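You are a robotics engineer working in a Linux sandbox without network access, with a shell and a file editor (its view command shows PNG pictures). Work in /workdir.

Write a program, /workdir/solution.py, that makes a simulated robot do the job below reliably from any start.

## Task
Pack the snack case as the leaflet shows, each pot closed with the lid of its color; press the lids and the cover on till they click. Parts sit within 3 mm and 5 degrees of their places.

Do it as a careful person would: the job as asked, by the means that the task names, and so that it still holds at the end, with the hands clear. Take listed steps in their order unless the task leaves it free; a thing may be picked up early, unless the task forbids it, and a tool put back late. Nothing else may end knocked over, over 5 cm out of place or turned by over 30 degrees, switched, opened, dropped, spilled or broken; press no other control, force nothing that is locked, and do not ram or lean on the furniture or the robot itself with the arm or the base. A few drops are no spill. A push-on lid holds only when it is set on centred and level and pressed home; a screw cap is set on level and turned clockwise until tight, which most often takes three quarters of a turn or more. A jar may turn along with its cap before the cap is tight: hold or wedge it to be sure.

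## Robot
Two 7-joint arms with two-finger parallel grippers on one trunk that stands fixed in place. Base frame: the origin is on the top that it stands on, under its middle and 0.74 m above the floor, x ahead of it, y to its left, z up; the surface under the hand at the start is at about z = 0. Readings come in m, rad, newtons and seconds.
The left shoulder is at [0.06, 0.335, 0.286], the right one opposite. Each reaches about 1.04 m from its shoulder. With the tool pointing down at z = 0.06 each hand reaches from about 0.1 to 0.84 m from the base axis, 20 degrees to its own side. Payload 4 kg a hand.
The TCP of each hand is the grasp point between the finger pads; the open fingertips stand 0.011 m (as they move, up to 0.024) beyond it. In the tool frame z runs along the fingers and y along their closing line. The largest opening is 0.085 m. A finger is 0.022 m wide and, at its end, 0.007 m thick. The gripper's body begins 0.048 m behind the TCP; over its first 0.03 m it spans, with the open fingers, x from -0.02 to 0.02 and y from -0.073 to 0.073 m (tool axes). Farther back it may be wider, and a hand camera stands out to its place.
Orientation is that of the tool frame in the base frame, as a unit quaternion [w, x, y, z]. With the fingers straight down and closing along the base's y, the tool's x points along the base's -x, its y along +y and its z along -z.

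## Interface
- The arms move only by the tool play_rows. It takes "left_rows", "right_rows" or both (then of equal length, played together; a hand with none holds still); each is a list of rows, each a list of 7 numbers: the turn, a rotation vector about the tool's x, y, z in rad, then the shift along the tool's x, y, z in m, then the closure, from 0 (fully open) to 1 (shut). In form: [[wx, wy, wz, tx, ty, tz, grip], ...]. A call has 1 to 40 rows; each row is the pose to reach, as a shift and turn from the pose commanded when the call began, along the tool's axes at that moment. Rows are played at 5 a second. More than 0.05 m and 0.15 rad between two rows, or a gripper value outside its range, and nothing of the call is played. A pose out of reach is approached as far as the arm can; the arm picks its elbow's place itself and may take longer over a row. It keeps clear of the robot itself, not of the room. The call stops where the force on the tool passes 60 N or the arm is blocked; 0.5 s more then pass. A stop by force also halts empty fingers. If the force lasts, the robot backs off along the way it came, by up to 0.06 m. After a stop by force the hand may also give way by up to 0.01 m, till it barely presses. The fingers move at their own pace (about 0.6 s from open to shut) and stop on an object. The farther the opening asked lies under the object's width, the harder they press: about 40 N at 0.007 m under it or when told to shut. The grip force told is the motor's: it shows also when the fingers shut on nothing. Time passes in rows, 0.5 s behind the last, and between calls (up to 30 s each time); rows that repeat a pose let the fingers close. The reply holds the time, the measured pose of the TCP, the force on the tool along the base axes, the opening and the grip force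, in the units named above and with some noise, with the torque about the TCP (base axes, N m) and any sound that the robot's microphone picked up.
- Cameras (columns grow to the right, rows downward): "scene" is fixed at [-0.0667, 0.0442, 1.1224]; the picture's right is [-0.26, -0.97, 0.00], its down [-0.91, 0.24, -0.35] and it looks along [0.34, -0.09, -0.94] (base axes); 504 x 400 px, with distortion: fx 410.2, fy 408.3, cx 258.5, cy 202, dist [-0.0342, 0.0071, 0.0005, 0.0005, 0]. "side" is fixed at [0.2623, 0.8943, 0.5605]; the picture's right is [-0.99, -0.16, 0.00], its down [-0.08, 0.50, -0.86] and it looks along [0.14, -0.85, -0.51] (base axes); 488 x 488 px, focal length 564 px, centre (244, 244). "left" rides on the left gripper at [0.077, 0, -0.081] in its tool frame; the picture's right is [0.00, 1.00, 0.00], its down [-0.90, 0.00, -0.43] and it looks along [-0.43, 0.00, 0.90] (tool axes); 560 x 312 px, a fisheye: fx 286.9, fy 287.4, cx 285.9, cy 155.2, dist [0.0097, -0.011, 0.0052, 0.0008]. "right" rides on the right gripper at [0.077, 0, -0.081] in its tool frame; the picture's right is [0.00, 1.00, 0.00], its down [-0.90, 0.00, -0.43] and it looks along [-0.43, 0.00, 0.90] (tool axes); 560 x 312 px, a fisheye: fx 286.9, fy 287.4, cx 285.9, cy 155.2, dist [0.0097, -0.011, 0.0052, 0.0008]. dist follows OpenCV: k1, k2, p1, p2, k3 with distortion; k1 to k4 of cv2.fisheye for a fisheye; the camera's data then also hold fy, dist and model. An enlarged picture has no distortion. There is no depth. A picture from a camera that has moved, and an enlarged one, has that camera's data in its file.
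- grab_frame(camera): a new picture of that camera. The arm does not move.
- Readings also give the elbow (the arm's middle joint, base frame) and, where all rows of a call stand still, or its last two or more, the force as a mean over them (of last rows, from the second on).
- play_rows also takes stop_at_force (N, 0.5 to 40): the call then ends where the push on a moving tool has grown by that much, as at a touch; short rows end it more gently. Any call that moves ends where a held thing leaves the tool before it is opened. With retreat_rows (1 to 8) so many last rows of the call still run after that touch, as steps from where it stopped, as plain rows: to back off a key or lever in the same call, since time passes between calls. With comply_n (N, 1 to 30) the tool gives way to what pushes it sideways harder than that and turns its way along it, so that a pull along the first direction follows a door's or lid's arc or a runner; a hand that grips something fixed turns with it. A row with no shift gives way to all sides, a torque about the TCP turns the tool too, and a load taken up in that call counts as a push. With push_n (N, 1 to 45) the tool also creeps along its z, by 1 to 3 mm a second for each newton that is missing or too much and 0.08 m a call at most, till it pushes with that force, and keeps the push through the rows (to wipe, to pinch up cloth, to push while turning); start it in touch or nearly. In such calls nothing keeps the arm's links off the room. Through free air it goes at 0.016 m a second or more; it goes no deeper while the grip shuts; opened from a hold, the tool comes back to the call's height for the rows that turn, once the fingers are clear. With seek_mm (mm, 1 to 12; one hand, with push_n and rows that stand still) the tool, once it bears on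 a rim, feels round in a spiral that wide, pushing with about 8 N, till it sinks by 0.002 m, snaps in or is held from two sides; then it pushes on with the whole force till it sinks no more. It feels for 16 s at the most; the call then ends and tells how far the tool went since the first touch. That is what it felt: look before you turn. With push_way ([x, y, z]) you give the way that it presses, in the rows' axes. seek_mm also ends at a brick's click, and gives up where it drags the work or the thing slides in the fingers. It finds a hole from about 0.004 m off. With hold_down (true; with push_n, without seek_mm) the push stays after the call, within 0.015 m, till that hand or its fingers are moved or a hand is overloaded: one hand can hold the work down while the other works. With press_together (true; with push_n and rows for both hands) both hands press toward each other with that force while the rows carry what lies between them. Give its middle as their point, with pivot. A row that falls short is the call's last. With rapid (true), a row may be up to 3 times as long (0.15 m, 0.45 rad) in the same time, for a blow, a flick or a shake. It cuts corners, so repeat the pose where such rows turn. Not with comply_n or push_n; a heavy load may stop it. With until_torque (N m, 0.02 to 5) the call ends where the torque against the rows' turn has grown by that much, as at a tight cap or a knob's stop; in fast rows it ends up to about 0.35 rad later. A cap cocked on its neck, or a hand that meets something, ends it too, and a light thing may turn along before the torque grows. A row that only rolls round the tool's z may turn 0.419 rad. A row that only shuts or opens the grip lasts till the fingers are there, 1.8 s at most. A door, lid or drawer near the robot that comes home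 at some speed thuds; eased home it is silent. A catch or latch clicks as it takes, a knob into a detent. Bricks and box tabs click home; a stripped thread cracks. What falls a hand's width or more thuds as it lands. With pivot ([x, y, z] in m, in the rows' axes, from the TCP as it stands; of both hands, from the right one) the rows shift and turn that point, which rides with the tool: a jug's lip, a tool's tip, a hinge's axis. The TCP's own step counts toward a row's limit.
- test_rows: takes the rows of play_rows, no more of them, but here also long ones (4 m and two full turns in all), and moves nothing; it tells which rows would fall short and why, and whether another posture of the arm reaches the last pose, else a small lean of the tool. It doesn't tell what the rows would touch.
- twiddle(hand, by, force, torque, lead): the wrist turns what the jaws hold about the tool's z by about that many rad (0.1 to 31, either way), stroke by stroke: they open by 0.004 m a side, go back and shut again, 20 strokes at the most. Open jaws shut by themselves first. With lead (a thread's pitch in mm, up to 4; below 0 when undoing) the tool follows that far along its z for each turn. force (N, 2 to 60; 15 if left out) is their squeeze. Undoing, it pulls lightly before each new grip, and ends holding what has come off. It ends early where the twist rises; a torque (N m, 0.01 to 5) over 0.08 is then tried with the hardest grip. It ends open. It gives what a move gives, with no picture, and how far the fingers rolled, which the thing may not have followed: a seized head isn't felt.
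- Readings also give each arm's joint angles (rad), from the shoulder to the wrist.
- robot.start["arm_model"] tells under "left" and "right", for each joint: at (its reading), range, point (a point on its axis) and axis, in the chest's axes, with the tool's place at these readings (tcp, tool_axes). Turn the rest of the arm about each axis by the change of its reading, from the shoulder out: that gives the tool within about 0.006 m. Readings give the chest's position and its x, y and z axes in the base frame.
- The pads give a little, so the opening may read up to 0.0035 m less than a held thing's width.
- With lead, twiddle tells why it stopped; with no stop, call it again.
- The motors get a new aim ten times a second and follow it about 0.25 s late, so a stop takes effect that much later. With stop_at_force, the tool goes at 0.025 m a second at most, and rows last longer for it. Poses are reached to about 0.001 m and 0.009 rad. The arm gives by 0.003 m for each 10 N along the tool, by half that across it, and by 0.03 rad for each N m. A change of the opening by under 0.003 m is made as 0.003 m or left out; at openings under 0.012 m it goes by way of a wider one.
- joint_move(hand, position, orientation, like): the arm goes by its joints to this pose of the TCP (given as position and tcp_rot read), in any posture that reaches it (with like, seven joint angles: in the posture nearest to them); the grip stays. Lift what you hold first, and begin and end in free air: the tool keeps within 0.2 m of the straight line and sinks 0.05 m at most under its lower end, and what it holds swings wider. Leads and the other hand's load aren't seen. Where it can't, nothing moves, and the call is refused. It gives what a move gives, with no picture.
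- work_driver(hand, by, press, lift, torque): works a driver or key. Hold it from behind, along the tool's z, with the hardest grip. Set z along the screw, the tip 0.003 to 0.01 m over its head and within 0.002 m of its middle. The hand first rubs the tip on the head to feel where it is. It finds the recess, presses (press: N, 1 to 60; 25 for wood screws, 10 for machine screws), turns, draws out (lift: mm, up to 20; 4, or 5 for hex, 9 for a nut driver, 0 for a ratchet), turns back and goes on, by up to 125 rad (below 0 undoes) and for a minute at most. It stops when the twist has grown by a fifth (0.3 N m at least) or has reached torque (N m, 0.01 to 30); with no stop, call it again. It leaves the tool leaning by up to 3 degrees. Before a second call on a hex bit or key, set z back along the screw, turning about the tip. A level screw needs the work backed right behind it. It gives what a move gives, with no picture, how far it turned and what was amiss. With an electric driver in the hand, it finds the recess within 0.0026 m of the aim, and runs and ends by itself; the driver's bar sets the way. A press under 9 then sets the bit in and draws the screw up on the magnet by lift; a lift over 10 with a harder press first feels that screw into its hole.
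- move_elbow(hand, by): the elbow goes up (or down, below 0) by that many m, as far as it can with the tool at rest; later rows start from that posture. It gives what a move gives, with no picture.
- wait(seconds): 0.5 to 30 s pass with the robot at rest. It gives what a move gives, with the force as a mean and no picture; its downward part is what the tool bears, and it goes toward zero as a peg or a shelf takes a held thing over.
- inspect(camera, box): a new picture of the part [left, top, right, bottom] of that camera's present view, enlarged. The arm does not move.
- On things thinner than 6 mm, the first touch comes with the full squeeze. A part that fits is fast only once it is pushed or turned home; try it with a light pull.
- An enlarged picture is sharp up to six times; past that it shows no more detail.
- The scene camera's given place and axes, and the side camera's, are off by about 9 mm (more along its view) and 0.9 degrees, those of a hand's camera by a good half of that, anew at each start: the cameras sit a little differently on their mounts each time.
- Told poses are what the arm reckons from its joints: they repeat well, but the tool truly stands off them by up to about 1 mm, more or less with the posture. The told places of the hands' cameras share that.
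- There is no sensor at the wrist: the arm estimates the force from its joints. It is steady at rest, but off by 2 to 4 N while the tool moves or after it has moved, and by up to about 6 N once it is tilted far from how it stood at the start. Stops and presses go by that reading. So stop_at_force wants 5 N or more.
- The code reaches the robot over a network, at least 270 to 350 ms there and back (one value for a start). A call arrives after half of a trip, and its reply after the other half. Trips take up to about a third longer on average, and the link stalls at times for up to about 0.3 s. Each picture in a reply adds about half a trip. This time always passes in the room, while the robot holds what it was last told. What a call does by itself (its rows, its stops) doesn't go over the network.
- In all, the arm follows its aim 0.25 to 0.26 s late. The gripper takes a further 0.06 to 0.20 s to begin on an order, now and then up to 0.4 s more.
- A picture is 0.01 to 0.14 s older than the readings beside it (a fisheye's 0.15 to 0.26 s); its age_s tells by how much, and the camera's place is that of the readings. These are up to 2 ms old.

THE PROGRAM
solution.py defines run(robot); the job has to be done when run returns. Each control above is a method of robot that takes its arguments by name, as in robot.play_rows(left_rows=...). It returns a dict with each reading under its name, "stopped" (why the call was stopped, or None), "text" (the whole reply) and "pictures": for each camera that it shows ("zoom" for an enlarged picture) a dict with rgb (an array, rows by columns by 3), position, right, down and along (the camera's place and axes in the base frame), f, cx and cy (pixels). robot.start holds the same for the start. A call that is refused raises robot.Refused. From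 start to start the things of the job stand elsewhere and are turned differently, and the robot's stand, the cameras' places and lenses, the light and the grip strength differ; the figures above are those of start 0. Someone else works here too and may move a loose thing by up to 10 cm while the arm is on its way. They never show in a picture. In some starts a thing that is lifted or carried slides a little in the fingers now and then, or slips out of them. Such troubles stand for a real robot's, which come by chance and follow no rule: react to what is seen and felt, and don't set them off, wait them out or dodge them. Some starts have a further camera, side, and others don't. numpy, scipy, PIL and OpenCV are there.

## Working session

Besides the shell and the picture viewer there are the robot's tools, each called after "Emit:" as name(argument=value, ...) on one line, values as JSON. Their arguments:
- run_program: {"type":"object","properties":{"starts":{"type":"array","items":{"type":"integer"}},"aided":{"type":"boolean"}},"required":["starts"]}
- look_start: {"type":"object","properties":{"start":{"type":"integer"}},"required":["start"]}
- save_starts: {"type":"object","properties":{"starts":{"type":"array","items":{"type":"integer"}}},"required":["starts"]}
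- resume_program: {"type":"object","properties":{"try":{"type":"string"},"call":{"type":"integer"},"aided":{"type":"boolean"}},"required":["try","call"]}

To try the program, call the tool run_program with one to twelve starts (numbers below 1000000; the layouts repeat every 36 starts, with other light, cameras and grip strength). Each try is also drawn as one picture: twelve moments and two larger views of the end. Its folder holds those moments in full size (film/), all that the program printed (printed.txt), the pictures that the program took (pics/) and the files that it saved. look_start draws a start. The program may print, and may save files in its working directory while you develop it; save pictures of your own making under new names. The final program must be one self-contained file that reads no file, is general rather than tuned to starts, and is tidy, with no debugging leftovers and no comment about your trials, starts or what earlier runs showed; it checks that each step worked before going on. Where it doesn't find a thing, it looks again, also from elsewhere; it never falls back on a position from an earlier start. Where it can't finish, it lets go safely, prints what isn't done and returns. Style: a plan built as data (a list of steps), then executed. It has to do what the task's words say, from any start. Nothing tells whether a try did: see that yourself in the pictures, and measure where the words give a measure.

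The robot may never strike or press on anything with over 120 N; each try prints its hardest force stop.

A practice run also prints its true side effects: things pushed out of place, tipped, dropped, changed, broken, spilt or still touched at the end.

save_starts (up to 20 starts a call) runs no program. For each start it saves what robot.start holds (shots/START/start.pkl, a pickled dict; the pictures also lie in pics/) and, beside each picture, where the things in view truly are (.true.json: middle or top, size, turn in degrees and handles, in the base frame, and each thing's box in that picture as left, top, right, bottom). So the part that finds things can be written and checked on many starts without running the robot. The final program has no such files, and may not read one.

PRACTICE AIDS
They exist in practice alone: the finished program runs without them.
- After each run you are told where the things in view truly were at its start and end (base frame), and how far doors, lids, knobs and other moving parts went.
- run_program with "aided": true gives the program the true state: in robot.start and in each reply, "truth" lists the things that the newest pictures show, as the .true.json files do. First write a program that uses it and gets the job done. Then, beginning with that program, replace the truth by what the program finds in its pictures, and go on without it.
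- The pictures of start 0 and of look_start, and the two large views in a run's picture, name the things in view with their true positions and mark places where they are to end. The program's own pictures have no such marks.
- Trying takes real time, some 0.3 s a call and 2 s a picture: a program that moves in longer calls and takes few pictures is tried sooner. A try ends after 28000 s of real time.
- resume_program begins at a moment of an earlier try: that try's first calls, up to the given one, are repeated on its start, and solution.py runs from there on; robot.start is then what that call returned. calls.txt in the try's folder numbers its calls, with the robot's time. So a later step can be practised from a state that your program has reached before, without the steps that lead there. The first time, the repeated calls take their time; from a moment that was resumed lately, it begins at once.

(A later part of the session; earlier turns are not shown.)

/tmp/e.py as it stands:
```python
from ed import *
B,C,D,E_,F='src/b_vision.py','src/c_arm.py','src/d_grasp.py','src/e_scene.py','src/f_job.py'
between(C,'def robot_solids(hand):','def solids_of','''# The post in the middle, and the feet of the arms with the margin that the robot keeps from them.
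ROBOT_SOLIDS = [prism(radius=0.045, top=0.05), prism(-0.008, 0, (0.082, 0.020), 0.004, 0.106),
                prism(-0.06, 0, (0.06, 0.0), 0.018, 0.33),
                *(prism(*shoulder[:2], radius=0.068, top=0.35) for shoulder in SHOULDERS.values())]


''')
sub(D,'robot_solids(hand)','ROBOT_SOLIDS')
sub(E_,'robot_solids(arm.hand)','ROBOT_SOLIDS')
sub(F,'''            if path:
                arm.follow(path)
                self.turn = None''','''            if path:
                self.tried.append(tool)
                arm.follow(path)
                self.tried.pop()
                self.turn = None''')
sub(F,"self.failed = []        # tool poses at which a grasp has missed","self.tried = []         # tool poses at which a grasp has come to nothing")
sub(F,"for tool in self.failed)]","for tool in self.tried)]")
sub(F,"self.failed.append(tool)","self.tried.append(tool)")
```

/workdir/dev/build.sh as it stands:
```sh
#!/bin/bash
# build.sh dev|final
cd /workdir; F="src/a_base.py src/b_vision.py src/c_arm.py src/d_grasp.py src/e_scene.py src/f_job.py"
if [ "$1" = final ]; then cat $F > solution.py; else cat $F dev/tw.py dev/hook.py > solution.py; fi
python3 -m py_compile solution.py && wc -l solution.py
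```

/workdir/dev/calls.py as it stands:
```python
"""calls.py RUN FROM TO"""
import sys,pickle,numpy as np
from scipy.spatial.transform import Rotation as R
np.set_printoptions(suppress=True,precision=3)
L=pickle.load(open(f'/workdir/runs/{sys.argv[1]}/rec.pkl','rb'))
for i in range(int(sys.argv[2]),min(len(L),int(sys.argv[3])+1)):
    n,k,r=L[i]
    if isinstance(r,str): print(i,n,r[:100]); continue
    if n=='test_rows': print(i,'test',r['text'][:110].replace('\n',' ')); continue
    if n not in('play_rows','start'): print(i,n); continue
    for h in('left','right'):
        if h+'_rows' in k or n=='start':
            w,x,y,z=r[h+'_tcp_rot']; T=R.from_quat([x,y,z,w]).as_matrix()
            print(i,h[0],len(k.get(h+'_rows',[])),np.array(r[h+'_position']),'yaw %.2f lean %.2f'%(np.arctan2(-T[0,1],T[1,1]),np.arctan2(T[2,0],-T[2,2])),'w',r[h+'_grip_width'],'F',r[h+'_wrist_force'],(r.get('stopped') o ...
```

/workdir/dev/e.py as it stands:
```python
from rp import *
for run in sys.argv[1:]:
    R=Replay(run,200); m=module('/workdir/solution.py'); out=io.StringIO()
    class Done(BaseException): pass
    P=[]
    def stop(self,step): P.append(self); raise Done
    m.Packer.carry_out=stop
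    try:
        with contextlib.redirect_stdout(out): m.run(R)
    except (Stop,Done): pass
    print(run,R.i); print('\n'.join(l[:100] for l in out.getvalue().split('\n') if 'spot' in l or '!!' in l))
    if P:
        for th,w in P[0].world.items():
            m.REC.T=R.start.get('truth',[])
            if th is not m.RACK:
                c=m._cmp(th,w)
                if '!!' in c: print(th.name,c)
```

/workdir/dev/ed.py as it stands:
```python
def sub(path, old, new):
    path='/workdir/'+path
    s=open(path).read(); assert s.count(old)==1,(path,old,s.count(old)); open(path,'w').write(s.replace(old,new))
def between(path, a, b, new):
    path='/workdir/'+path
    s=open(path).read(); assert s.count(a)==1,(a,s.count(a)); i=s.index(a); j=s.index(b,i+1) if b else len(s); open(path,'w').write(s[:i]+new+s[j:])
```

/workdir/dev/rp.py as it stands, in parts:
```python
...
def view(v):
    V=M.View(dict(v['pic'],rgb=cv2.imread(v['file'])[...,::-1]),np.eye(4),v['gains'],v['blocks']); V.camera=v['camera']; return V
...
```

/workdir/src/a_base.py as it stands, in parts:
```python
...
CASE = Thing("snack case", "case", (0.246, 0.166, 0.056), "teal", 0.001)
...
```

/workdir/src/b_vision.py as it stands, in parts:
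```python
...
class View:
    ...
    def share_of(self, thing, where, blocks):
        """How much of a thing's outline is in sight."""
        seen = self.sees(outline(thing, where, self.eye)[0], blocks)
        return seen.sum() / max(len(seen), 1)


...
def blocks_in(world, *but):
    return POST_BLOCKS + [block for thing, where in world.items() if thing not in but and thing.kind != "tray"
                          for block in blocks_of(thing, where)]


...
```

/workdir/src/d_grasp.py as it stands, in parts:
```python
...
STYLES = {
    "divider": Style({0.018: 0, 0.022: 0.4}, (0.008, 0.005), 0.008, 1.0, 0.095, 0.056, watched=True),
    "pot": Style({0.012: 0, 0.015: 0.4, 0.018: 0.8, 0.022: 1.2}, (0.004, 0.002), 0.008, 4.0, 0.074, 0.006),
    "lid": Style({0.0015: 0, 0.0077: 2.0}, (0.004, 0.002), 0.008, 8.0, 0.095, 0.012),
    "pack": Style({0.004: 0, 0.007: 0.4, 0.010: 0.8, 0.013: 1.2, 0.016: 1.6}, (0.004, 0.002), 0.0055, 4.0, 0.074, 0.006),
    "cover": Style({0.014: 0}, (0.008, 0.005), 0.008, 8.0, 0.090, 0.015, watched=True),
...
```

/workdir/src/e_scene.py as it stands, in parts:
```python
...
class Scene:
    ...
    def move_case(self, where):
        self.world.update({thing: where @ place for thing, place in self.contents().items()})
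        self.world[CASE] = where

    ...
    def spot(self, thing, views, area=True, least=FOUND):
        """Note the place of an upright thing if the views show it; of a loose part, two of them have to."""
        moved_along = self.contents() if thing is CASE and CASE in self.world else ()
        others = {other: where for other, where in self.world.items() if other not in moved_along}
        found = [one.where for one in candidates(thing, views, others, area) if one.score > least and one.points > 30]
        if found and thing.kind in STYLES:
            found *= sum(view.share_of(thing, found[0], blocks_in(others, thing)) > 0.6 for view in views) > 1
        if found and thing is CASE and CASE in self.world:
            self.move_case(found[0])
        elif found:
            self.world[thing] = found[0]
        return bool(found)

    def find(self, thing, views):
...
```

```bash
cd /workdir/dev; python3 - <<'E'
from ed import *
sub('src/e_scene.py','''        if found and thing.kind in STYLES:
            found *= sum(view.share_of(thing, found[0], blocks_in(others, thing)) > 0.6 for view in views) > 1
        if found and thing is CASE and CASE in self.world:
            self.move_case(found[0])
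        elif found:
            self.world[thing] = found[0]
        return bool(found)
''','''        if not found or (thing.kind in STYLES and
                         sum(view.share_of(thing, found[0], blocks_in(others, thing)) > 0.6 for view in views) < 2):
            return False
        if thing is CASE and CASE in self.world:
            self.move_case(found[0])
        self.world[thing] = found[0]
        return True
''')
E
./build.sh dev; (OMP_NUM_THREADS=1 python3 e.py 027_start9 027_start10 > /tmp/e0.txt 2>&1 &  OMP_NUM_THREADS=1 python3 e.py 027_start25 > /tmp/e1.txt 2>&1; wait); cat /tmp/e0.txt /tmp/e1.txt
```

```text
2172 solution.py
DIVERGED at 55 play_rows test_rows
027_start9 55
  [12] spot snack case [0.3 0.  0. ] ca51/206 ca9/156
  [51] spot long divider [ 0.3 -0.3  0. ] di57/329 di26/331
  [51] spot first short divider [ 0.3 -0.3  0. ] di50/337 di48/442
  [51] spot second short divider [ 0.2 -0.3  0. ] di49/399 di8/70
  [51] spot divider tray [ 0.4 -0.3  0. ] tr46/425 tr7/372
  [51] spot snack tray [0.3 0.3 0. ] tr74/323 tr7/264
  [51] spot cover [ 0.4 -0.3  0. ] co60/283 co33/310
  [51] spot blue pot False po41/107 po18/414
[51] 88s !! search blue pot
  [54] spot blue pot False po41/107 po18/414
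027_start10 51
  [12] spot snack case [ 0.4 -0.1  0. ] ca47/140 ca44/184
  [51] spot long divider [ 0.3 -0.4  0. ] di58/337 di44/326
  [51] spot first short divider [ 0.3 -0.4  0. ] di57/293 di55/337
  [51] spot second short divider [ 0.2 -0.4  0. ] di57/319 di16/119
  [51] spot divider tray [ 0.3 -0.4  0. ] tr60/276 tr14/120
  [51] spot snack tray [0.3 0.2 0. ] tr60/284 tr5/295
  [51] spot cover [ 0.4 -0.4  0. ] co56/226 co17/328
  [51] spot blue pot [0.3 0.3 0. ] po29/337 po13/335
  [51] spot yellow pot [0.1 0.1 0. ] po32/221 po14/446
  [51] spot red pot [0.3 0.2 0. ] po42/380 po13/295
  [51] spot blue lid [0.2 0.2 0. ] li44/382 li12/235
  [51] spot yellow lid [0.1 0.1 0. ] li39/343 li12/207
  [51] spot red lid [0.6 0.3 0. ] li44/313 li18/165
  [51] spot oat bite pack [ 0.2 -0.1  0. ] pa40/350 pa28/56
  [51] spot cracker pack [0.3 0.4 0. ] pa37/184 pa37/183
  [51] spot raisin box [0.4 0.3 0. ] pa53/332 pa53/331
leaflet !!e(-14.9,5.7,-0.5,-0.1) tilt 0/0
027_start25 51
  [12] spot snack case [ 0.4 -0.1  0. ] ca45/140 ca37/181
  [51] spot long divider [ 0.3 -0.4  0. ] di57/327 di52/238
  [51] spot first short divider [ 0.3 -0.4  0. ] di56/271 di44/404
  [51] spot second short divider [ 0.2 -0.4  0. ] di56/330 di12/222
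  [51] spot divider tray [ 0.3 -0.4  0. ] tr60/275 tr10/179
  [51] spot snack tray [0.3 0.2 0. ] tr47/345 tr5/416
  [51] spot cover [ 0.4 -0.4  0. ] co57/226 co9/252
  [51] spot blue pot [0.4 0.2 0. ] po53/105 po33/336
  [51] spot yellow pot [0.1 0.1 0. ] po34/248 po15/206
  [51] spot red pot [0.3 0.2 0. ] po41/375 po13/339
  [51] spot blue lid [0.6 0.3 0. ] li43/267 li22/150
  [51] spot yellow lid [ 0.2 -0.   0. ] li39/391 li18/249
  [51] spot red lid [0.3 0.4 0. ] li36/205 li17/108
  [51] spot oat bite pack [0.3 0.3 0. ] pa45/264 pa45/264
  [51] spot cracker pack [0.1 0.2 0. ] pa33/302 pa30/293
  [51] spot raisin box [ 0.2 -0.1  0. ] pa53/484 pa53/492
leaflet !!e(-14.9,3.1,-0.5,-0.3) tilt 0/0
```

```bash
cd /workdir; ls runs | awk -F_ '{a[$1]=a[$1]" "$2} END{for(k in a) print k,a[k]}' | sort | tail -12 | sed 's/start//g'; cat dev/show.sh; df -h /workdir | tail -1; du -sh runs
```

```text
016  1 12 13 3 4 6 7 9
017  1 3 4 6
018  3
019  1 3 4 6
020  1 3 4 6
021  1 3 5 6 7 8
022  1
023  6
024  6
025  1 14 17 2 25 3 32 34 5 6 8 9
026  0 10 11 12 4 7
027  1 10 11 17 2 25 3 32 34 6 8 9
#!/bin/bash
# show.sh run pattern nlines
grep -v ' spot ' /workdir/runs/$1/out.txt | sed 's/measure_load/ML/; s/stopped in row.*touch.*/touch/; s/ tilt 0\/0//; s/-0\.0\b/0/g; s/\b0\.0\b/0/g' | grep -m1 -A$3 -- "$2" | cut -c1-125
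/dev/vda        252G  4.2G   78G   6% /
2.6G	runs
```

Emit:
run_program(starts=[1,8,9,10,25,32,4,5,7,12,13,14], aided=true)

```text
start 1: the program ran to its end; ended at 909 s after 484 calls; force stops 0; side effects: none; picture: runs/028_start1/film.png
truly, at the start (base frame, m): snack case middle [0.361, -0.099, 0.028], turned -92.0 degrees; long divider middle [0.298, -0.404, 0.03], turned -90.0 degrees; short divider middle [0.258, -0.404, 0.03], turned -90.0 degrees; short divider middle [0.218, -0.403, 0.03], turned -90.0 degrees; red dip pot middle [0.36, 0.223, 0.023], turned -89.0 degrees; yellow dip pot middle [0.361, 0.138, 0.023], turned -89.0 degrees; blue dip pot middle [0.321, 0.299, 0.023], turned -6.0 degrees; raisin box middle [0.448, 0.194, 0.016], turned -113.0 degrees; mini cracker pack middle [0.449, 0.28, 0.02], turned 148.0 degrees; oat bite pack middle [0.171, 0.111, 0.01], turned 52.0 degrees; red dip pot lid middle [0.218, 0.032, 0.006], turned 153.0 degrees; yellow dip pot lid middle [0.269, 0.155, 0.011], turned 109.0 degrees; blue dip pot lid middle [0.225, -0.157, 0.006], turned -70.0 degrees; snack case cover middle [0.407, -0.404, 0.02], turned -90.0 degrees; white tray middle [0.343, -0.404, 0.012], turned -90.0 degrees; white tray middle [0.36, 0.223, 0.006], turned -89.0 degrees
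truly, at the end (base frame, m): snack case middle [0.362, -0.099, 0.028], turned -93.0 degrees; long divider middle [0.362, -0.099, 0.027], turned -92.0 degrees; short divider middle [0.363, -0.06, 0.027], turned -3.0 degrees; short divider middle [0.359, -0.139, 0.027], turned 177.0 degrees; red dip pot middle [0.404, -0.021, 0.024], turned -122.0 degrees; yellow dip pot middle [0.32, -0.098, 0.024], turned 36.0 degrees; blue dip pot middle [0.399, -0.181, 0.024], turned 125.0 degrees; raisin box middle [0.325, -0.018, 0.017], turned -92.0 degrees; mini cracker pack middle [0.4, -0.101, 0.021], turned -92.0 degrees; oat bite pack middle [0.319, -0.178, 0.016], turned -93.0 degrees; red dip pot lid middle [0.404, -0.021, 0.041], turned 52.0 degrees; yellow dip pot lid middle [0.32, -0.098, 0.041], turned 166.0 degrees; blue dip pot lid middle [0.399, -0.181, 0.041], turned 168.0 degrees; snack case cover middle [0.362, -0.099, 0.063], turned -93.0 degrees; white tray middle [0.343, -0.404, 0.012], turned -90.0 degrees
 real 1187

start 8: the program ran to its end; ended at 820 s after 459 calls; force stops 0; side effects: none; picture: runs/028_start8/film.png
truly, at the start (base frame, m): snack case middle [0.324, -0.007, 0.028], turned -96.0 degrees; long divider middle [0.248, -0.306, 0.03], turned -96.0 degrees; short divider middle [0.208, -0.302, 0.03], turned -96.0 degrees; short divider middle [0.169, -0.298, 0.03], turned -96.0 degrees; red dip pot middle [0.295, 0.305, 0.023], turned -90.0 degrees; yellow dip pot middle [0.123, -0.053, 0.018], turned -63.0 degrees; blue dip pot middle [0.206, 0.346, 0.023], turned 36.0 degrees; raisin box middle [0.498, 0.325, 0.011], turned -72.0 degrees; mini cracker pack middle [-0.048, 0.108, 0.015], turned -164.0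 degrees; oat bite pack middle [0.576, 0.268, 0.01], turned -115.0 degrees; red dip pot lid middle [0.49, 0.433, 0.006], turned -72.0 degrees; yellow dip pot lid middle [0.164, 0.091, 0.006], turned 152.0 degrees; blue dip pot lid middle [0.199, 0.249, 0.011], turned -97.0 degrees; snack case cover middle [0.357, -0.318, 0.02], turned -96.0 degrees; leaflet middle [0.593, -0.018, 0.133], turned -89.0 degrees; white tray middle [0.295, 0.305, 0.006], turned -90.0 degrees
truly, at the end (base frame, m): snack case middle [0.324, -0.007, 0.028], turned -96.0 degrees; long divider middle [0.324, -0.006, 0.027], turned -96.0 degrees; short divider middle [0.329, 0.033, 0.027], turned -6.0 degrees; short divider middle [0.32, -0.046, 0.027], turned -6.0 degrees; red dip pot middle [0.372, 0.07, 0.024], turned -65.0 degrees; yellow dip pot middle [0.283, -0.004, 0.024], turned -25.0 degrees; blue dip pot middle [0.356, -0.091, 0.024], turned -164.0 degrees; raisin box middle [0.292, 0.078, 0.017], turned -96.0 degrees; mini cracker pack middle [0.364, -0.012, 0.021], turned -96.0 degrees; oat bite pack middle [0.275, -0.083, 0.016], turned -96.0 degrees; red dip pot lid middle [0.372, 0.07, 0.041], turned -33.0 degrees; yellow dip pot lid middle [0.283, -0.004, 0.041], turned -168.0 degrees; blue dip pot lid middle [0.356, -0.091, 0.041], turned -100.0 degrees; snack case cover middle [0.324, -0.007, 0.063], turned -96.0 degrees; white tray middle [0.293, -0.311, 0.012], turned -96.0 degrees
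 real 1063

start 9: the program ran to its end; ended at 855 s after 465 calls; force stops 0; side effects: none; picture: runs/028_start9/film.png
truly, at the start (base frame, m): snack case middle [0.343, 0.011, 0.028], turned -90.0 degrees; long divider middle [0.308, -0.29, 0.03], turned -87.0 degrees; short divider middle [0.268, -0.292, 0.03], turned -87.0 degrees; short divider middle [0.228, -0.294, 0.03], turned -87.0 degrees; red dip pot middle [0.345, 0.305, 0.023], turned -90.0 degrees; yellow dip pot middle [0.376, 0.398, 0.023], turned -170.0 degrees; blue dip pot middle [0.502, 0.504, 0.018], turned -146.0 degrees; raisin box middle [0.181, 0.083, 0.011], turned -19.0 degrees; mini cracker pack middle [0.132, 0.179, 0.015], turned 82.0 degrees; oat bite pack middle [0.374, 0.502, 0.01], turned -53.0 degrees; red dip pot lid middle [0.541, 0.393, 0.006], turned 77.0 degrees; yellow dip pot lid middle [0.26, 0.305, 0.011], turned 90.0 degrees; blue dip pot lid middle [0.169, 0.293, 0.006], turned 53.0 degrees; snack case cover middle [0.417, -0.284, 0.02], turned -87.0 degrees; leaflet middle [0.64, 0.012, 0.133], turned -90.0 degrees; white tray middle [0.345, 0.305, 0.006], turned -90.0 degrees
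truly, at the end (base frame, m): snack case middle [0.343, 0.011, 0.028], turned -90.0 degrees; long divider middle [0.342, 0.011, 0.027], turned -90.0 degrees; short divider middle [0.342, -0.03, 0.027], turned 180.0 degrees; short divider middle [0.343, 0.051, 0.027], turned 180.0 degrees; red dip pot middle [0.383, 0.091, 0.024], turned -60.0 degrees; yellow dip pot middle [0.302, 0.011, 0.024], turned -20.0 degrees; blue dip pot middle [0.382, -0.071, 0.024], turned 166.0 degrees; raisin box middle [0.303, 0.091, 0.017], turned -91.0 degrees; mini cracker pack middle [0.383, 0.009, 0.021], turned -90.0 degrees; oat bite pack middle [0.301, -0.069, 0.016], turned -91.0 degrees; red dip pot lid middle [0.383, 0.091, 0.041], turned 17.0 degrees; yellow dip pot lid middle [0.302, 0.011, 0.041], turned -164.0 degrees; blue dip pot lid middle [0.382, -0.071, 0.041], turned -7.0 degrees; snack case cover middle [0.343, 0.011, 0.063], turned -90.0 degrees; white tray middle [0.353, -0.287, 0.012], turned -87.0 degrees
 real 1112

start 10: the program ran to its end; ended at 742 s after 411 calls; force stops 0; side effects: none; picture: runs/028_start10/film.png
truly, at the start (base frame, m): snack case middle [0.361, -0.093, 0.028], turned -85.0 degrees; long divider middle [0.293, -0.385, 0.03], turned -89.0 degrees; short divider middle [0.253, -0.386, 0.03], turned -89.0 degrees; short divider middle [0.213, -0.387, 0.03], turned -89.0 degrees; red dip pot middle [0.345, 0.205, 0.023], turned -90.0 degrees; yellow dip pot middle [0.131, 0.145, 0.018], turned 129.0 degrees; blue dip pot middle [0.321, 0.282, 0.023], turned 162.0 degrees; raisin box middle [0.432, 0.287, 0.016], turned 176.0 degrees; mini cracker pack middle [0.295, 0.42, 0.015], turned -165.0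 degrees; oat bite pack middle [0.201, -0.073, 0.01], turned 137.0 degrees; red dip pot lid middle [0.612, 0.288, 0.006], turned -25.0 degrees; yellow dip pot lid middle [0.137, 0.052, 0.006], turned 68.0 degrees; blue dip pot lid middle [0.234, 0.241, 0.011], turned 139.0 degrees; snack case cover middle [0.402, -0.383, 0.02], turned -89.0 degrees; leaflet middle [0.634, -0.056, 0.133], turned -92.0 degrees; white tray middle [0.345, 0.205, 0.006], turned -90.0 degrees
truly, at the end (base frame, m): snack case middle [0.361, -0.093, 0.028], turned -85.0 degrees; long divider middle [0.362, -0.093, 0.027], turned -85.0 degrees; short divider middle [0.359, -0.054, 0.027], turned 5.0 degrees; short divider middle [0.365, -0.133, 0.027], turned 5.0 degrees; red dip pot middle [0.395, -0.009, 0.024], turned -115.0 degrees; yellow dip pot middle [0.321, -0.097, 0.024], turned -75.0 degrees; blue dip pot middle [0.408, -0.17, 0.024], turned -177.0 degrees; raisin box middle [0.314, -0.016, 0.017], turned -85.0 degrees; mini cracker pack middle [0.401, -0.09, 0.021], turned -85.0 degrees; oat bite pack middle [0.327, -0.177, 0.016], turned -85.0 degrees; red dip pot lid middle [0.395, -0.009, 0.041], turned -81.0 degrees; yellow dip pot lid middle [0.321, -0.097, 0.041], turned 43.0 degrees; blue dip pot lid middle [0.408, -0.17, 0.041], turned -80.0 degrees; snack case cover middle [0.361, -0.093, 0.063], turned -85.0 degrees; white tray middle [0.338, -0.384, 0.012], turned -89.0 degrees
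 real 1009

start 25: the program ran to its end; ended at 798 s after 424 calls; force stops 0; side effects: none; picture: runs/028_start25/film.png
truly, at the start (base frame, m): snack case middle [0.366, -0.104, 0.028], turned -85.0 degrees; long divider middle [0.298, -0.403, 0.03], turned -86.0 degrees; short divider middle [0.258, -0.406, 0.03], turned -86.0 degrees; short divider middle [0.218, -0.408, 0.03], turned -86.0 degrees; red dip pot middle [0.345, 0.205, 0.023], turned -90.0 degrees; yellow dip pot middle [0.127, 0.148, 0.018], turned 123.0 degrees; blue dip pot middle [0.44, 0.195, 0.023], turned 34.0 degrees; raisin box middle [0.2, -0.15, 0.011], turned 120.0 degrees; mini cracker pack middle [0.058, 0.22, 0.015], turned -94.0 degrees; oat bite pack middle [0.319, 0.293, 0.015], turned -155.0 degrees; red dip pot lid middle [0.32, 0.426, 0.006], turned -160.0 degrees; yellow dip pot lid middle [0.194, -0.01, 0.006], turned 154.0 degrees; blue dip pot lid middle [0.597, 0.251, 0.006], turned -23.0 degrees; snack case cover middle [0.407, -0.396, 0.02], turned -86.0 degrees; white tray middle [0.345, 0.205, 0.006], turned -90.0 degrees; leaflet middle [0.641, -0.086, 0.133], turned -91.0 degrees
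truly, at the end (base frame, m): snack case middle [0.366, -0.104, 0.028], turned -85.0 degrees; long divider middle [0.366, -0.103, 0.027], turned -85.0 degrees; short divider middle [0.363, -0.064, 0.027], turned 5.0 degrees; short divider middle [0.37, -0.144, 0.027], turned 5.0 degrees; red dip pot middle [0.399, -0.019, 0.024], turned 110.0 degrees; yellow dip pot middle [0.325, -0.105, 0.024], turned 158.0 degrees; blue dip pot middle [0.412, -0.179, 0.024], turned 174.0 degrees; raisin box middle [0.32, -0.027, 0.017], turned -85.0 degrees; mini cracker pack middle [0.407, -0.101, 0.021], turned -85.0 degrees; oat bite pack middle [0.331, -0.188, 0.016], turned -85.0 degrees; red dip pot lid middle [0.399, -0.019, 0.041], turned -81.0 degrees; yellow dip pot lid middle [0.325, -0.105, 0.041], turned 87.0 degrees; blue dip pot lid middle [0.412, -0.179, 0.041], turned -17.0 degrees; snack case cover middle [0.366, -0.104, 0.063], turned -85.0 degrees; white tray middle [0.343, -0.4, 0.012], turned -86.0 degrees
 real 1033

start 32: the program ran to its end; ended at 845 s after 441 calls; force stops 0; side effects: none; picture: runs/028_start32/film.png
truly, at the start (base frame, m): snack case middle [0.328, -0.096, 0.028], turned -91.0 degrees; long divider middle [0.305, -0.403, 0.03], turned -95.0 degrees; short divider middle [0.265, -0.4, 0.03], turned -95.0 degrees; short divider middle [0.225, -0.396, 0.03], turned -95.0 degrees; red dip pot middle [0.345, 0.205, 0.023], turned -90.0 degrees; yellow dip pot middle [0.345, 0.12, 0.023], turned -90.0 degrees; blue dip pot middle [0.096, 0.033, 0.018], turned -167.0 degrees; raisin box middle [0.504, 0.062, 0.011], turned -97.0 degrees; mini cracker pack middle [0.356, 0.406, 0.015], turned -33.0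 degrees; oat bite pack middle [0.271, 0.118, 0.015], turned 136.0 degrees; red dip pot lid middle [0.567, 0.182, 0.006], turned -44.0 degrees; yellow dip pot lid middle [0.418, 0.105, 0.011], turned -136.0 degrees; blue dip pot lid middle [0.079, 0.225, 0.006], turned -78.0 degrees; snack case cover middle [0.413, -0.412, 0.02], turned -95.0 degrees; white tray middle [0.345, 0.205, 0.006], turned -90.0 degrees; leaflet middle [0.635, -0.09, 0.133], turned -90.0 degrees
truly, at the end (base frame, m): snack case middle [0.328, -0.096, 0.028], turned -91.0 degrees; long divider middle [0.328, -0.097, 0.027], turned 89.0 degrees; short divider middle [0.327, -0.137, 0.027], turned -1.0 degrees; short divider middle [0.329, -0.057, 0.027], turned -2.0 degrees; red dip pot middle [0.37, -0.017, 0.024], turned -123.0 degrees; yellow dip pot middle [0.286, -0.095, 0.024], turned 73.0 degrees; blue dip pot middle [0.367, -0.179, 0.024], turned -62.0 degrees; raisin box middle [0.288, -0.015, 0.017], turned -92.0 degrees; mini cracker pack middle [0.367, -0.098, 0.021], turned -92.0 degrees; oat bite pack middle [0.284, -0.176, 0.016], turned -91.0 degrees; red dip pot lid middle [0.37, -0.017, 0.041], turned -167.0 degrees; yellow dip pot lid middle [0.286, -0.095, 0.041], turned 87.0 degrees; blue dip pot lid middle [0.367, -0.179, 0.041], turned 87.0 degrees; snack case cover middle [0.328, -0.096, 0.063], turned -91.0 degrees; white tray middle [0.349, -0.407, 0.012], turned -95.0 degrees
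 real 1112

start 4: the program ran to its end; ended at 760 s after 418 calls; force stops 0; side effects: none; picture: runs/028_start4/film.png
truly, at the start (base frame, m): snack case middle [0.377, -0.141, 0.028], turned -88.0 degrees; long divider middle [0.313, -0.427, 0.03], turned -92.0 degrees; short divider middle [0.273, -0.425, 0.03], turned -92.0 degrees; short divider middle [0.233, -0.424, 0.03], turned -92.0 degrees; red dip pot middle [0.345, 0.155, 0.023], turned -90.0 degrees; yellow dip pot middle [0.237, -0.065, 0.018], turned 43.0 degrees; blue dip pot middle [0.308, 0.063, 0.023], turned 80.0 degrees; raisin box middle [0.433, 0.07, 0.016], turned -85.0 degrees; mini cracker pack middle [0.513, 0.125, 0.015], turned 12.0 degrees; oat bite pack middle [0.285, 0.365, 0.01], turned -24.0 degrees; red dip pot lid middle [0.556, 0.227, 0.006], turned 86.0 degrees; yellow dip pot lid middle [0.237, 0.216, 0.011], turned -77.0 degrees; blue dip pot lid middle [0.13, 0.072, 0.006], turned -162.0 degrees; snack case cover middle [0.422, -0.43, 0.02], turned -92.0 degrees; leaflet middle [0.643, -0.178, 0.133], turned -88.0 degrees; white tray middle [0.345, 0.155, 0.006], turned -90.0 degrees
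truly, at the end (base frame, m): snack case middle [0.377, -0.141, 0.028], turned -89.0 degrees; long divider middle [0.376, -0.141, 0.027], turned -89.0 degrees; short divider middle [0.378, -0.181, 0.027], turned -179.0 degrees; short divider middle [0.376, -0.101, 0.027], turned -179.0 degrees; red dip pot middle [0.415, -0.06, 0.024], turned 121.0 degrees; yellow dip pot middle [0.336, -0.142, 0.024], turned 15.0 degrees; blue dip pot middle [0.419, -0.22, 0.024], turned -23.0 degrees; raisin box middle [0.334, -0.063, 0.017], turned -89.0 degrees; mini cracker pack middle [0.417, -0.141, 0.021], turned -88.0 degrees; oat bite pack middle [0.338, -0.222, 0.016], turned -89.0 degrees; red dip pot lid middle [0.415, -0.06, 0.041], turned -169.0 degrees; yellow dip pot lid middle [0.336, -0.142, 0.041], turned -31.0 degrees; blue dip pot lid middle [0.419, -0.22, 0.041], turned -122.0 degrees; snack case cover middle [0.377, -0.141, 0.063], turned -88.0 degrees; white tray middle [0.358, -0.428, 0.012], turned -92.0 degrees
 real 1011

start 5: the program ran to its end; ended at 823 s after 457 calls; force stops 0; side effects: none; picture: runs/028_start5/film.png
truly, at the start (base frame, m): snack case middle [0.334, 0.006, 0.028], turned -95.0 degrees; long divider middle [0.3, -0.299, 0.03], turned -93.0 degrees; short divider middle [0.26, -0.297, 0.03], turned -93.0 degrees; short divider middle [0.22, -0.295, 0.03], turned -93.0 degrees; red dip pot middle [0.345, 0.305, 0.023], turned -90.0 degrees; yellow dip pot middle [0.616, 0.274, 0.018], turned 58.0 degrees; blue dip pot middle [0.251, 0.321, 0.023], turned 95.0 degrees; raisin box middle [0.53, 0.249, 0.011], turned -8.0 degrees; mini cracker pack middle [0.449, 0.406, 0.02], turned -136.0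 degrees; oat bite pack middle [0.365, 0.199, 0.015], turned -81.0 degrees; red dip pot lid middle [0.16, 0.275, 0.006], turned -106.0 degrees; yellow dip pot lid middle [0.087, 0.105, 0.006], turned 23.0 degrees; blue dip pot lid middle [0.17, 0.11, 0.006], turned -12.0 degrees; snack case cover middle [0.409, -0.304, 0.02], turned -93.0 degrees; leaflet middle [0.638, -0.002, 0.133], turned -88.0 degrees; white tray middle [0.345, 0.305, 0.006], turned -90.0 degrees
truly, at the end (base frame, m): snack case middle [0.335, 0.006, 0.028], turned -95.0 degrees; long divider middle [0.335, 0.006, 0.027], turned -95.0 degrees; short divider middle [0.338, 0.046, 0.027], turned 175.0 degrees; short divider middle [0.331, -0.034, 0.027], turned 175.0 degrees; red dip pot middle [0.382, 0.083, 0.024], turned 25.0 degrees; yellow dip pot middle [0.295, 0.01, 0.024], turned -21.0 degrees; blue dip pot middle [0.368, -0.077, 0.024], turned 45.0 degrees; raisin box middle [0.302, 0.09, 0.017], turned -95.0 degrees; mini cracker pack middle [0.376, 0.004, 0.021], turned -95.0 degrees; oat bite pack middle [0.288, -0.072, 0.016], turned -95.0 degrees; red dip pot lid middle [0.382, 0.083, 0.041], turned 99.0 degrees; yellow dip pot lid middle [0.295, 0.01, 0.041], turned -72.0 degrees; blue dip pot lid middle [0.368, -0.077, 0.041], turned 14.0 degrees; snack case cover middle [0.335, 0.006, 0.063], turned -95.0 degrees; white tray middle [0.345, -0.301, 0.012], turned -93.0 degrees
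 real 1078

start 7: the program ran to its end; ended at 943 s after 483 calls; force stops 0; side effects: none; picture: runs/028_start7/film.png
truly, at the start (base frame, m): snack case middle [0.362, -0.08, 0.028], turned -89.0 degrees; long divider middle [0.297, -0.387, 0.03], turned -86.0 degrees; short divider middle [0.257, -0.39, 0.03], turned -86.0 degrees; short divider middle [0.217, -0.393, 0.03], turned -86.0 degrees; red dip pot middle [0.345, 0.205, 0.023], turned -90.0 degrees; yellow dip pot middle [0.433, 0.138, 0.023], turned -114.0 degrees; blue dip pot middle [0.368, 0.297, 0.023], turned -117.0 degrees; raisin box middle [0.489, 0.005, 0.011], turned -108.0 degrees; mini cracker pack middle [0.588, 0.165, 0.015], turned 94.0 degrees; oat bite pack middle [0.526, 0.395, 0.01], turned -162.0 degrees; red dip pot lid middle [0.049, 0.141, 0.006], turned -160.0 degrees; yellow dip pot lid middle [0.179, -0.066, 0.006], turned -74.0 degrees; blue dip pot lid middle [0.263, 0.197, 0.011], turned 131.0 degrees; snack case cover middle [0.405, -0.379, 0.02], turned -86.0 degrees; leaflet middle [0.637, -0.114, 0.133], turned -89.0 degrees; white tray middle [0.345, 0.205, 0.006], turned -90.0 degrees
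truly, at the end (base frame, m): snack case middle [0.362, -0.08, 0.028], turned -89.0 degrees; long divider middle [0.362, -0.08, 0.027], turned -89.0 degrees; short divider middle [0.362, -0.039, 0.027], turned 1.0 degrees; short divider middle [0.363, -0.12, 0.027], turned 1.0 degrees; red dip pot middle [0.402, 0.002, 0.024], turned -58.0 degrees; yellow dip pot middle [0.323, -0.08, 0.024], turned -144.0 degrees; blue dip pot middle [0.404, -0.159, 0.024], turned 4.0 degrees; raisin box middle [0.321, 0.0, 0.017], turned -89.0 degrees; mini cracker pack middle [0.404, -0.08, 0.021], turned -89.0 degrees; oat bite pack middle [0.324, -0.162, 0.016], turned -89.0 degrees; red dip pot lid middle [0.402, 0.002, 0.041], turned -24.0 degrees; yellow dip pot lid middle [0.323, -0.08, 0.041], turned 152.0 degrees; blue dip pot lid middle [0.404, -0.159, 0.041], turned 0.0 degrees; snack case cover middle [0.362, -0.08, 0.063], turned -89.0 degrees; white tray middle [0.341, -0.384, 0.012], turned -86.0 degrees
 real 1183

start 12: the program ran to its end; ended at 862 s after 474 calls; force stops 0; side effects: none; picture: runs/028_start12/film.png
truly, at the start (base frame, m): snack case middle [0.373, -0.086, 0.028], turned -93.0 degrees; long divider middle [0.298, -0.387, 0.03], turned -88.0 degrees; short divider middle [0.258, -0.389, 0.03], turned -88.0 degrees; short divider middle [0.219, -0.39, 0.03], turned -88.0 degrees; red dip pot middle [0.349, 0.199, 0.023], turned -89.0 degrees; yellow dip pot middle [0.221, -0.12, 0.018], turned -36.0 degrees; blue dip pot middle [0.351, 0.403, 0.018], turned -92.0 degrees; raisin box middle [0.284, 0.1, 0.016], turned 72.0 degrees; mini cracker pack middle [0.386, 0.114, 0.02], turned 17.0 degrees; oat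 bite pack middle [0.376, 0.284, 0.015], turned -5.0 degrees; red dip pot lid middle [0.436, 0.198, 0.011], turned 0.0 degrees; yellow dip pot lid middle [0.455, 0.278, 0.011], turned -90.0 degrees; blue dip pot lid middle [0.138, -0.018, 0.006], turned 68.0 degrees; snack case cover middle [0.407, -0.384, 0.02], turned -88.0 degrees; white tray middle [0.349, 0.199, 0.006], turned -89.0 degrees; leaflet middle [0.635, -0.104, 0.133], turned -92.0 degrees
truly, at the end (base frame, m): snack case middle [0.373, -0.086, 0.028], turned -93.0 degrees; long divider middle [0.373, -0.085, 0.027], turned -93.0 degrees; short divider middle [0.375, -0.045, 0.027], turned -3.0 degrees; short divider middle [0.372, -0.125, 0.027], turned -3.0 degrees; red dip pot middle [0.417, -0.007, 0.024], turned -106.0 degrees; yellow dip pot middle [0.332, -0.082, 0.024], turned -24.0 degrees; blue dip pot middle [0.409, -0.168, 0.024], turned -35.0 degrees; raisin box middle [0.336, -0.002, 0.017], turned -93.0 degrees; mini cracker pack middle [0.415, -0.087, 0.021], turned -92.0 degrees; oat bite pack middle [0.328, -0.164, 0.016], turned -93.0 degrees; red dip pot lid middle [0.417, -0.007, 0.041], turned 42.0 degrees; yellow dip pot lid middle [0.332, -0.082, 0.041], turned -138.0 degrees; blue dip pot lid middle [0.409, -0.168, 0.041], turned 170.0 degrees; snack case cover middle [0.373, -0.086, 0.063], turned -93.0 degrees; white tray middle [0.343, -0.386, 0.012], turned -88.0 degrees
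 real 1142

start 13: the program ran to its end; ended at 870 s after 471 calls; force stops 0; side effects: none; picture: runs/028_start13/film.png
truly, at the start (base frame, m): snack case middle [0.355, -0.09, 0.028], turned -90.0 degrees; long divider middle [0.309, -0.407, 0.03], turned -93.0 degrees; short divider middle [0.269, -0.404, 0.03], turned -93.0 degrees; short divider middle [0.229, -0.402, 0.03], turned -93.0 degrees; red dip pot middle [0.345, 0.205, 0.023], turned -90.0 degrees; yellow dip pot middle [0.141, 0.156, 0.018], turned -171.0 degrees; blue dip pot middle [0.561, 0.209, 0.018], turned -168.0 degrees; raisin box middle [0.274, 0.221, 0.016], turned 141.0 degrees; mini cracker pack middle [0.495, 0.014, 0.015], turned -120.0 degrees; oat bite pack middle [0.486, 0.378, 0.01], turned 72.0 degrees; red dip pot lid middle [0.297, 0.419, 0.006], turned 122.0 degrees; yellow dip pot lid middle [0.423, 0.261, 0.011], turned -170.0 degrees; blue dip pot lid middle [0.135, -0.05, 0.006], turned 51.0 degrees; snack case cover middle [0.418, -0.413, 0.02], turned -93.0 degrees; leaflet middle [0.641, -0.11, 0.133], turned -91.0 degrees; white tray middle [0.345, 0.205, 0.006], turned -90.0 degrees
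truly, at the end (base frame, m): snack case middle [0.355, -0.09, 0.028], turned -90.0 degrees; long divider middle [0.355, -0.09, 0.027], turned -90.0 degrees; short divider middle [0.355, -0.05, 0.027], turned 0.0 degrees; short divider middle [0.355, -0.13, 0.027], turned 180.0 degrees; red dip pot middle [0.395, -0.009, 0.024], turned -46.0 degrees; yellow dip pot middle [0.314, -0.091, 0.024], turned 174.0 degrees; blue dip pot middle [0.395, -0.17, 0.024], turned 58.0 degrees; raisin box middle [0.315, -0.008, 0.017], turned -91.0 degrees; mini cracker pack middle [0.395, -0.091, 0.021], turned -90.0 degrees; oat bite pack middle [0.314, -0.17, 0.016], turned -90.0 degrees; red dip pot lid middle [0.395, -0.009, 0.041], turned 17.0 degrees; yellow dip pot lid middle [0.314, -0.091, 0.041], turned -126.0 degrees; blue dip pot lid middle [0.395, -0.17, 0.041], turned -9.0 degrees; snack case cover middle [0.355, -0.09, 0.063], turned -90.0 degrees; white tray middle [0.354, -0.409, 0.012], turned -93.0 degrees
 real 1160

start 14: the program ran to its end; ended at 874 s after 472 calls; force stops 0; side effects: none; picture: runs/028_start14/film.png
truly, at the start (base frame, m): snack case middle [0.325, -0.028, 0.028], turned -90.0 degrees; long divider middle [0.248, -0.337, 0.03], turned -86.0 degrees; short divider middle [0.208, -0.34, 0.03], turned -86.0 degrees; short divider middle [0.168, -0.343, 0.03], turned -86.0 degrees; red dip pot middle [0.295, 0.255, 0.023], turned -90.0 degrees; yellow dip pot middle [0.236, 0.165, 0.023], turned -153.0 degrees; blue dip pot middle [0.212, 0.258, 0.023], turned 73.0 degrees; raisin box middle [0.407, 0.17, 0.016], turned -89.0 degrees; mini cracker pack middle [0.366, 0.271, 0.02], turned 5.0 degrees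; oat bite pack middle [0.184, 0.346, 0.015], turned 106.0 degrees; red dip pot lid middle [0.461, 0.365, 0.006], turned -15.0 degrees; yellow dip pot lid middle [0.121, 0.061, 0.006], turned -100.0 degrees; blue dip pot lid middle [0.357, 0.46, 0.006], turned -74.0 degrees; snack case cover middle [0.357, -0.33, 0.02], turned -86.0 degrees; leaflet middle [0.587, -0.055, 0.133], turned -92.0 degrees; white tray middle [0.295, 0.255, 0.006], turned -90.0 degrees
truly, at the end (base frame, m): snack case middle [0.325, -0.028, 0.028], turned -90.0 degrees; long divider middle [0.325, -0.028, 0.027], turned -90.0 degrees; short divider middle [0.325, 0.012, 0.027], turned 0.0 degrees; short divider middle [0.325, -0.068, 0.027], turned 0.0 degrees; red dip pot middle [0.364, 0.053, 0.024], turned -44.0 degrees; yellow dip pot middle [0.284, -0.028, 0.024], turned -78.0 degrees; blue dip pot middle [0.365, -0.108, 0.024], turned -92.0 degrees; raisin box middle [0.285, 0.051, 0.017], turned -90.0 degrees; mini cracker pack middle [0.365, -0.027, 0.021], turned -90.0 degrees; oat bite pack middle [0.283, -0.108, 0.016], turned -90.0 degrees; red dip pot lid middle [0.364, 0.053, 0.041], turned 30.0 degrees; yellow dip pot lid middle [0.284, -0.028, 0.041], turned -54.0 degrees; blue dip pot lid middle [0.365, -0.108, 0.041], turned 151.0 degrees; snack case cover middle [0.325, -0.028, 0.063], turned -90.0 degrees; white tray middle [0.293, -0.334, 0.012], turned -86.0 degrees
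 real 1130
```

```bash
cd /workdir; cat dev/fin.py | head -30; ls runs/028_start1; for r in runs/028_*; do echo "== $r"; grep -E '^[a-z].*: |!! (set_aside|search|nudge|hand_over|look_closely|no )|examine|Stopped|Not done' $r/out.txt | cut -c1-130; done
```

```text
"""fin.py RUNS: true end errors in the case frame, averaged over all pictures after the last change."""
from rp import *
def final(d):
    L=pickle.load(open(d+'/rec.pkl','rb')); last={}
    for n,k,r in L:
        if isinstance(r,dict):
            T=r.get('truth') or []; c=[o for o in T if o['name']=='snack case']
            if c:
                C=M.true_pose(c[0],M.CASE)
                for o in T:
                    th=M.TRUE_NAMES.get(o['name'])
                    if th and th.kind in('pot','lid','pack','cover'): last[th]=(M.inverse(C)@M.true_pose(o,th),o['tilt'])
    return last
if __name__=='__main__':
    E=[]
    for d in sorted(sum((glob.glob('/workdir/runs/'+a) for a in sys.argv[1:]),[])):
        last=final(d); out=''
        for st in M.PLAN[3:]:
            if st.thing not in last: out+=' ?'; continue
            w,tilt=last[st.thing]; seat=np.array(st.seat)+([s.seat for s in M.PLAN if s.thing is st.support] or [np.zeros(3)])[0]
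            e=1000*(w[:3,3]-seat); y=0 if M.is_round(st.thing) else abs(np.degrees(M.wrap(M.yaw_of(w),np.pi)))
            if st.thing.kind=='lid': out+=' L' if abs(e[2])<1.1 and np.hypot(*e[:2])<5 else ' --'
            elif np.linalg.norm(e)<6 and tilt<4: out+=f" {np.hypot(*e[:2]):.1f}"+(f"/{y:.0f}" if y>2 else '')+('^' if e[2]>1.1 else ''); E.append(e[:2])
            else: out+=' --'
        print(os.path.basename(d),out)
    print('mean',np.mean(E,0),'sd',np.std(E,0).round(2).tolist())
calls.txt
film
film.png
out.txt
pics
printed.txt
rec.pkl
solution.py
== runs/028_start1
[51] 86s !! search red lid
[54] 105s !! search oat bite pack
  [75] has_settled !! no 0.6 17.5  
yellow pot: the right arm was held up on its way
  [199] examine !! yellow pot True [0.359 0.055 0.   ] e(0.3,0.4,0.0,0.0) tilt 0/0 
== runs/028_start10
  [328] has_settled !! no 2.6 0.0 e(1.4,0.2,-0.0,-0.3) tilt 0/1 pa24/46 pa32/48
== runs/028_start12
  [67] has_settled !! no 1.1 46.5  
  [75] has_settled !! no 0.9 30.7  
== runs/028_start13
  [67] has_settled !! no 0.5 48.4  
== runs/028_start14
[51] 88s !! search second short divider
[54] 96s !! search blue lid
[312] 576s !! set_aside
  [326] examine !! oat bite pack True [0.279 0.221 0.005] e(0.1,0.6,0.0,-0.4) tilt 0/0 
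== runs/028_start25
[326] 627s !! set_aside
  [340] examine !! cracker pack True [0.28  0.22  0.005] e(0.5,0.1,0.0,0.1) tilt 0/0 
== runs/028_start32
== runs/028_start4
== runs/028_start5
[51] 87s !! search yellow pot
== runs/028_start7
[51] 96s !! search long divider
  [72] examine !! long divider True [ 0.296 -0.387  0.009] e(-1.3,-0.5,0.0,0.5) tilt 0/0 
[72] 140s !! search oat bite pack
== runs/028_start8
[51] 85s !! search second short divider
blue lid: the blue lid is not where it was
  [240] examine !! blue lid True [0.257 0.237 0.005] e(0.2,0.1,-0.5,0.0) tilt 0/0 
== runs/028_start9
[51] 88s !! search blue pot
[54] 101s !! search oat bite pack
  [229] has_settled !! no 1.0 4.6 e(1.7,0.5,0.1,0.0) tilt 0/1 li13/86 li13/87
cover: it has slipped out
  [428] examine !! cover True [ 0.416 -0.283  0.005] e(-1.0,1.3,0.0,0.1) tilt 0/0 
```

```bash
cd /workdir/dev; OMP_NUM_THREADS=1 python3 fin.py '028_*'; ./show.sh 028_start1 'yellow pot$' 14; ./show.sh 028_start12 '== long' 22; ./show.sh 028_start13 '== long' 14
```

```text
028_start1  1.0 2.0 2.6 L L L 1.8 2.3 1.6 0.0
028_start10  0.5 0.5 0.9 L L L 0.9 0.6 0.5 0.0
028_start12  0.4 2.0 1.0 L L L 0.5 2.0 1.8 0.0
028_start13  0.6 1.2 0.7 L L L 0.7 1.1 1.6 0.0
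028_start14  0.6 0.6 1.5 L L L 1.6 1.1 1.5 0.0
028_start25  2.0 2.6 1.4 L L L 1.8 0.9 1.3 0.0
028_start32  1.9 1.6 0.7 L L L 2.2 1.9 1.0 0.0
028_start4  0.7 0.7 1.0 L L L 0.1 0.8 2.1 0.0
028_start5  0.7 0.5 0.5 L L L 1.4 1.7 0.5 0.0
028_start7  0.7 1.6 1.4 L L L 1.3 1.8 0.9 0.0
028_start8  0.3 1.5 1.4 L L L 0.5 0.8 0.8 0.0
028_start9  2.1 0.6 0.6 L L L 1.6 2.0 0.6 0.0
mean [-0.  -0.3] sd [0.87, 0.85]
[177] 352s == yellow pot
  [179] approach right [-1.83 -0.  ] [-0. -0. 34.] 
  [180] measure e(-0.4,0.5,0,0) po46/96 po46/96
  [182] measure e(-0.9,0.7,0,0) po52/104 po52/104
   [186] stopped in row 8 (right hand): the held thing left the tool; the commanded pose is now the measured 
yellow pot: the right arm was held up on its way
[186] 378s !! regroup po52/104 po52/104
  [192] aim_camera True left [0.35 0.02 0.14] [ 0.   -0.05] 
  [195] aim_camera True left [0.36 0.02 0.14] [-2.36 -0.05] 
  [198] aim_camera True left [0.35 0.01 0.14] [ 1.83 -0.05] 
  [199] examine !! yellow pot True [0.359 0.055 0.   ] e(0.3,0.4,0,0) 
  [201] approach left [-1.57 -0.  ] [-0. -0. 34.] 
  [202] measure e(-0.1,0.3,0,0) po47/96 po47/96
  [204] measure e(-0.4,0.2,0,0) po49/105 po49/105
  [209] ML 0.1 67.6 e(-0.4,1.1,0.6,0) ca64/261 ca64/261 po40/92 po41/90
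[51] 92s == long divider
  [53] approach right [-1.54  0.17] [ 4.  0. 44.] 
  [54] measure e(0.1,-1.5,0,0) di62/66 di62/66
  [56] measure e(0.4,-1.5,0,0.1) di62/36 di62/36
  [60] aim_camera False left [0.25 0.68 0.25] [-1.58  0.  ] 
  [61] ML 1.4 88.4 e(-0.5,-1.5,0.3,-0.6) ca90/62 ca90/62 di67/23 di67/23
  [66] ML 0.8 56.1 e(-0.9,-0.9,0,-0.6) di67/23 di68/23
   [67] touch
  [67] has_settled !! no 1.1 46.5  
  [69] aim_camera False left [0.25 0.68 0.25] [-1.58  0.  ] 
  [69] ML 1.4 57.4 e(-0.4,-1.7,-0.2,-0.6) tilt 0/2 
  [74] ML 0.5 56.3 e(0.1,-1.2,0.1,0.2) tilt 0/1 di67/23 di68/23
   [75] touch
  [75] has_settled !! no 0.9 30.7  
  [77] aim_camera False left [0.25 0.68 0.25] [-1.58  0.  ] 
  [77] ML 4.3 74.3 e(-0.6,-0.7,-0.4,0.3) tilt 8/8 
  [82] ML 1.3 56.6 e(-0.3,-1.6,-0.6,-0.5) di69/24 di69/24
  [87] ML 1.0 56.1 e(0.2,-1.0,-0.3,0.1) di69/24 di69/24
   [88] touch
  [88] has_settled ok 0.6 0.7  
  [91] check stray 0 0 e(0,-1.0,0,0) ca72/132 ca72/132 di66/65
[91] 187s == first short divider
  [96] approach left [1.61 0.17] [-24.   0.  44.] 
[51] 92s == long divider
  [53] approach right [-1.63  0.17] [ 4.  0. 44.] 
  [54] measure e(0.2,-0.7,0,-0.3) di89/68 di89/68
  [56] measure e(-0.3,-0.6,0,-0.3) di80/38 di81/38
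  [60] aim_camera False left [0.25 0.68 0.25] [-1.57 -0.  ] 
  [61] ML 1.5 89.7 e(-0.3,-1.3,0.3,-0.3) ca82/64 ca82/64 di96/24 di96/25
  [66] ML 0.2 56.1 e(0,-0.9,0,0) tilt 0/1 di88/27 di78/31
   [67] touch
  [67] has_settled !! no 0.5 48.4  
  [69] aim_camera False left [0.25 0.68 0.25] [-1.57 -0.  ] 
  [69] ML 0.2 55.9 e(0,-1.2,0.8,0) tilt 0/1 
  [72] ML 0.4 56.3 e(0.1,-1.1,0.3,0.1) di96/24 di95/26
   [73] touch
  [73] has_settled ok 0.9 1.8  
  [76] check stray 0 0 e(1.0,-1.0,0,0) ca78/128 ca78/128 di85/68
```

```bash
cd /workdir; grep -c 'aim_camera False' runs/027_*/out.txt runs/028_*/out.txt | sed 's/runs.//; s/.out.txt//' | tr '\n' ' '; echo; for r in runs/028_*; do awk '/==/{t=$0} /aim_camera False/{print FILENAME, t, $0}' $r/out.txt | cut -c6-130 | head -3; done; cd dev; python3 calls.py 028_start12 56 62 | cut -c1-200
```

```text
027_start1:26 027_start10:0 027_start11:0 027_start17:11 027_start2:4 027_start25:0 027_start3:0 027_start32:0 027_start34:0 027_start6:2 027_start8:15 027_start9:1 028_start1:2 028_start10:1 028_start12:3 028_start13:3 028_start14:0 028_start25:2 028_start32:0 028_start4:2 028_start5:0 028_start7:2 028_start8:0 028_start9:0 
028_start1/out.txt [57] 121s == long divider   [69] aim_camera False left [0.25 0.68 0.25] [-1.57 -0.  ] 
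028_start1/out.txt [57] 121s == long divider   [70] aim_camera False left [0.25 0.68 0.25] [-1.57 -0.  ] 
028_start10/out.txt [374] 682s == cover   [383] aim_camera False left [0.25 0.68 0.25] [-1.58  0.  ] 
028_start12/out.txt [51] 92s == long divider   [60] aim_camera False left [0.25 0.68 0.25] [-1.58  0.  ] 
028_start12/out.txt [51] 92s == long divider   [69] aim_camera False left [0.25 0.68 0.25] [-1.58  0.  ] 
028_start12/out.txt [51] 92s == long divider   [77] aim_camera False left [0.25 0.68 0.25] [-1.58  0.  ] 
028_start13/out.txt [51] 92s == long divider   [60] aim_camera False left [0.25 0.68 0.25] [-1.57 -0.  ] 
028_start13/out.txt [51] 92s == long divider   [69] aim_camera False left [0.25 0.68 0.25] [-1.57 -0.  ] 
028_start13/out.txt [438] 812s == cover   [450] aim_camera False left [0.25 0.68 0.25] [-1.57  0.  ] 
028_start25/out.txt [51] 90s == long divider   [60] aim_camera False left [0.25 0.68 0.25] [-1.57 -0.  ] 
028_start25/out.txt [393] 744s == cover   [402] aim_camera False left [0.25 0.68 0.25] [-1.57 -0.  ] 
028_start4/out.txt [51] 90s == long divider   [60] aim_camera False left [0.25 0.68 0.25] [-1.57  0.  ] 
028_start4/out.txt [388] 708s == cover   [397] aim_camera False left [0.25 0.68 0.25] [-1.57  0.  ] 
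028_start7/out.txt [78] 177s == long divider   [90] aim_camera False left [0.25 0.68 0.25] [-1.57  0.  ] 
028_start7/out.txt [438] 864s == cover   [450] aim_camera False left [0.25 0.68 0.25] [-1.57  0.01] 
56 grab_frame
57 r 2 [ 0.298 -0.393  0.053] yaw -1.54 lean 0.18 w 0.0029 F [0.4, -0.8, 0.0] 
58 r 5 [ 0.298 -0.392  0.14 ] yaw -1.54 lean 0.18 w 0.0029 F [0.0, -1.0, -1.1] 
59 test every row is in reach
60 r 15 [ 0.373 -0.091  0.138] yaw -1.61 lean 0.18 w 0.0029 F [-0.5, -0.5, -1.0] 
61 grab_frame
62 r 8 [ 0.373 -0.091  0.106] yaw -1.62 lean 0.18 w 0.0029 F [-2.6, -0.2, -1.5] 
```

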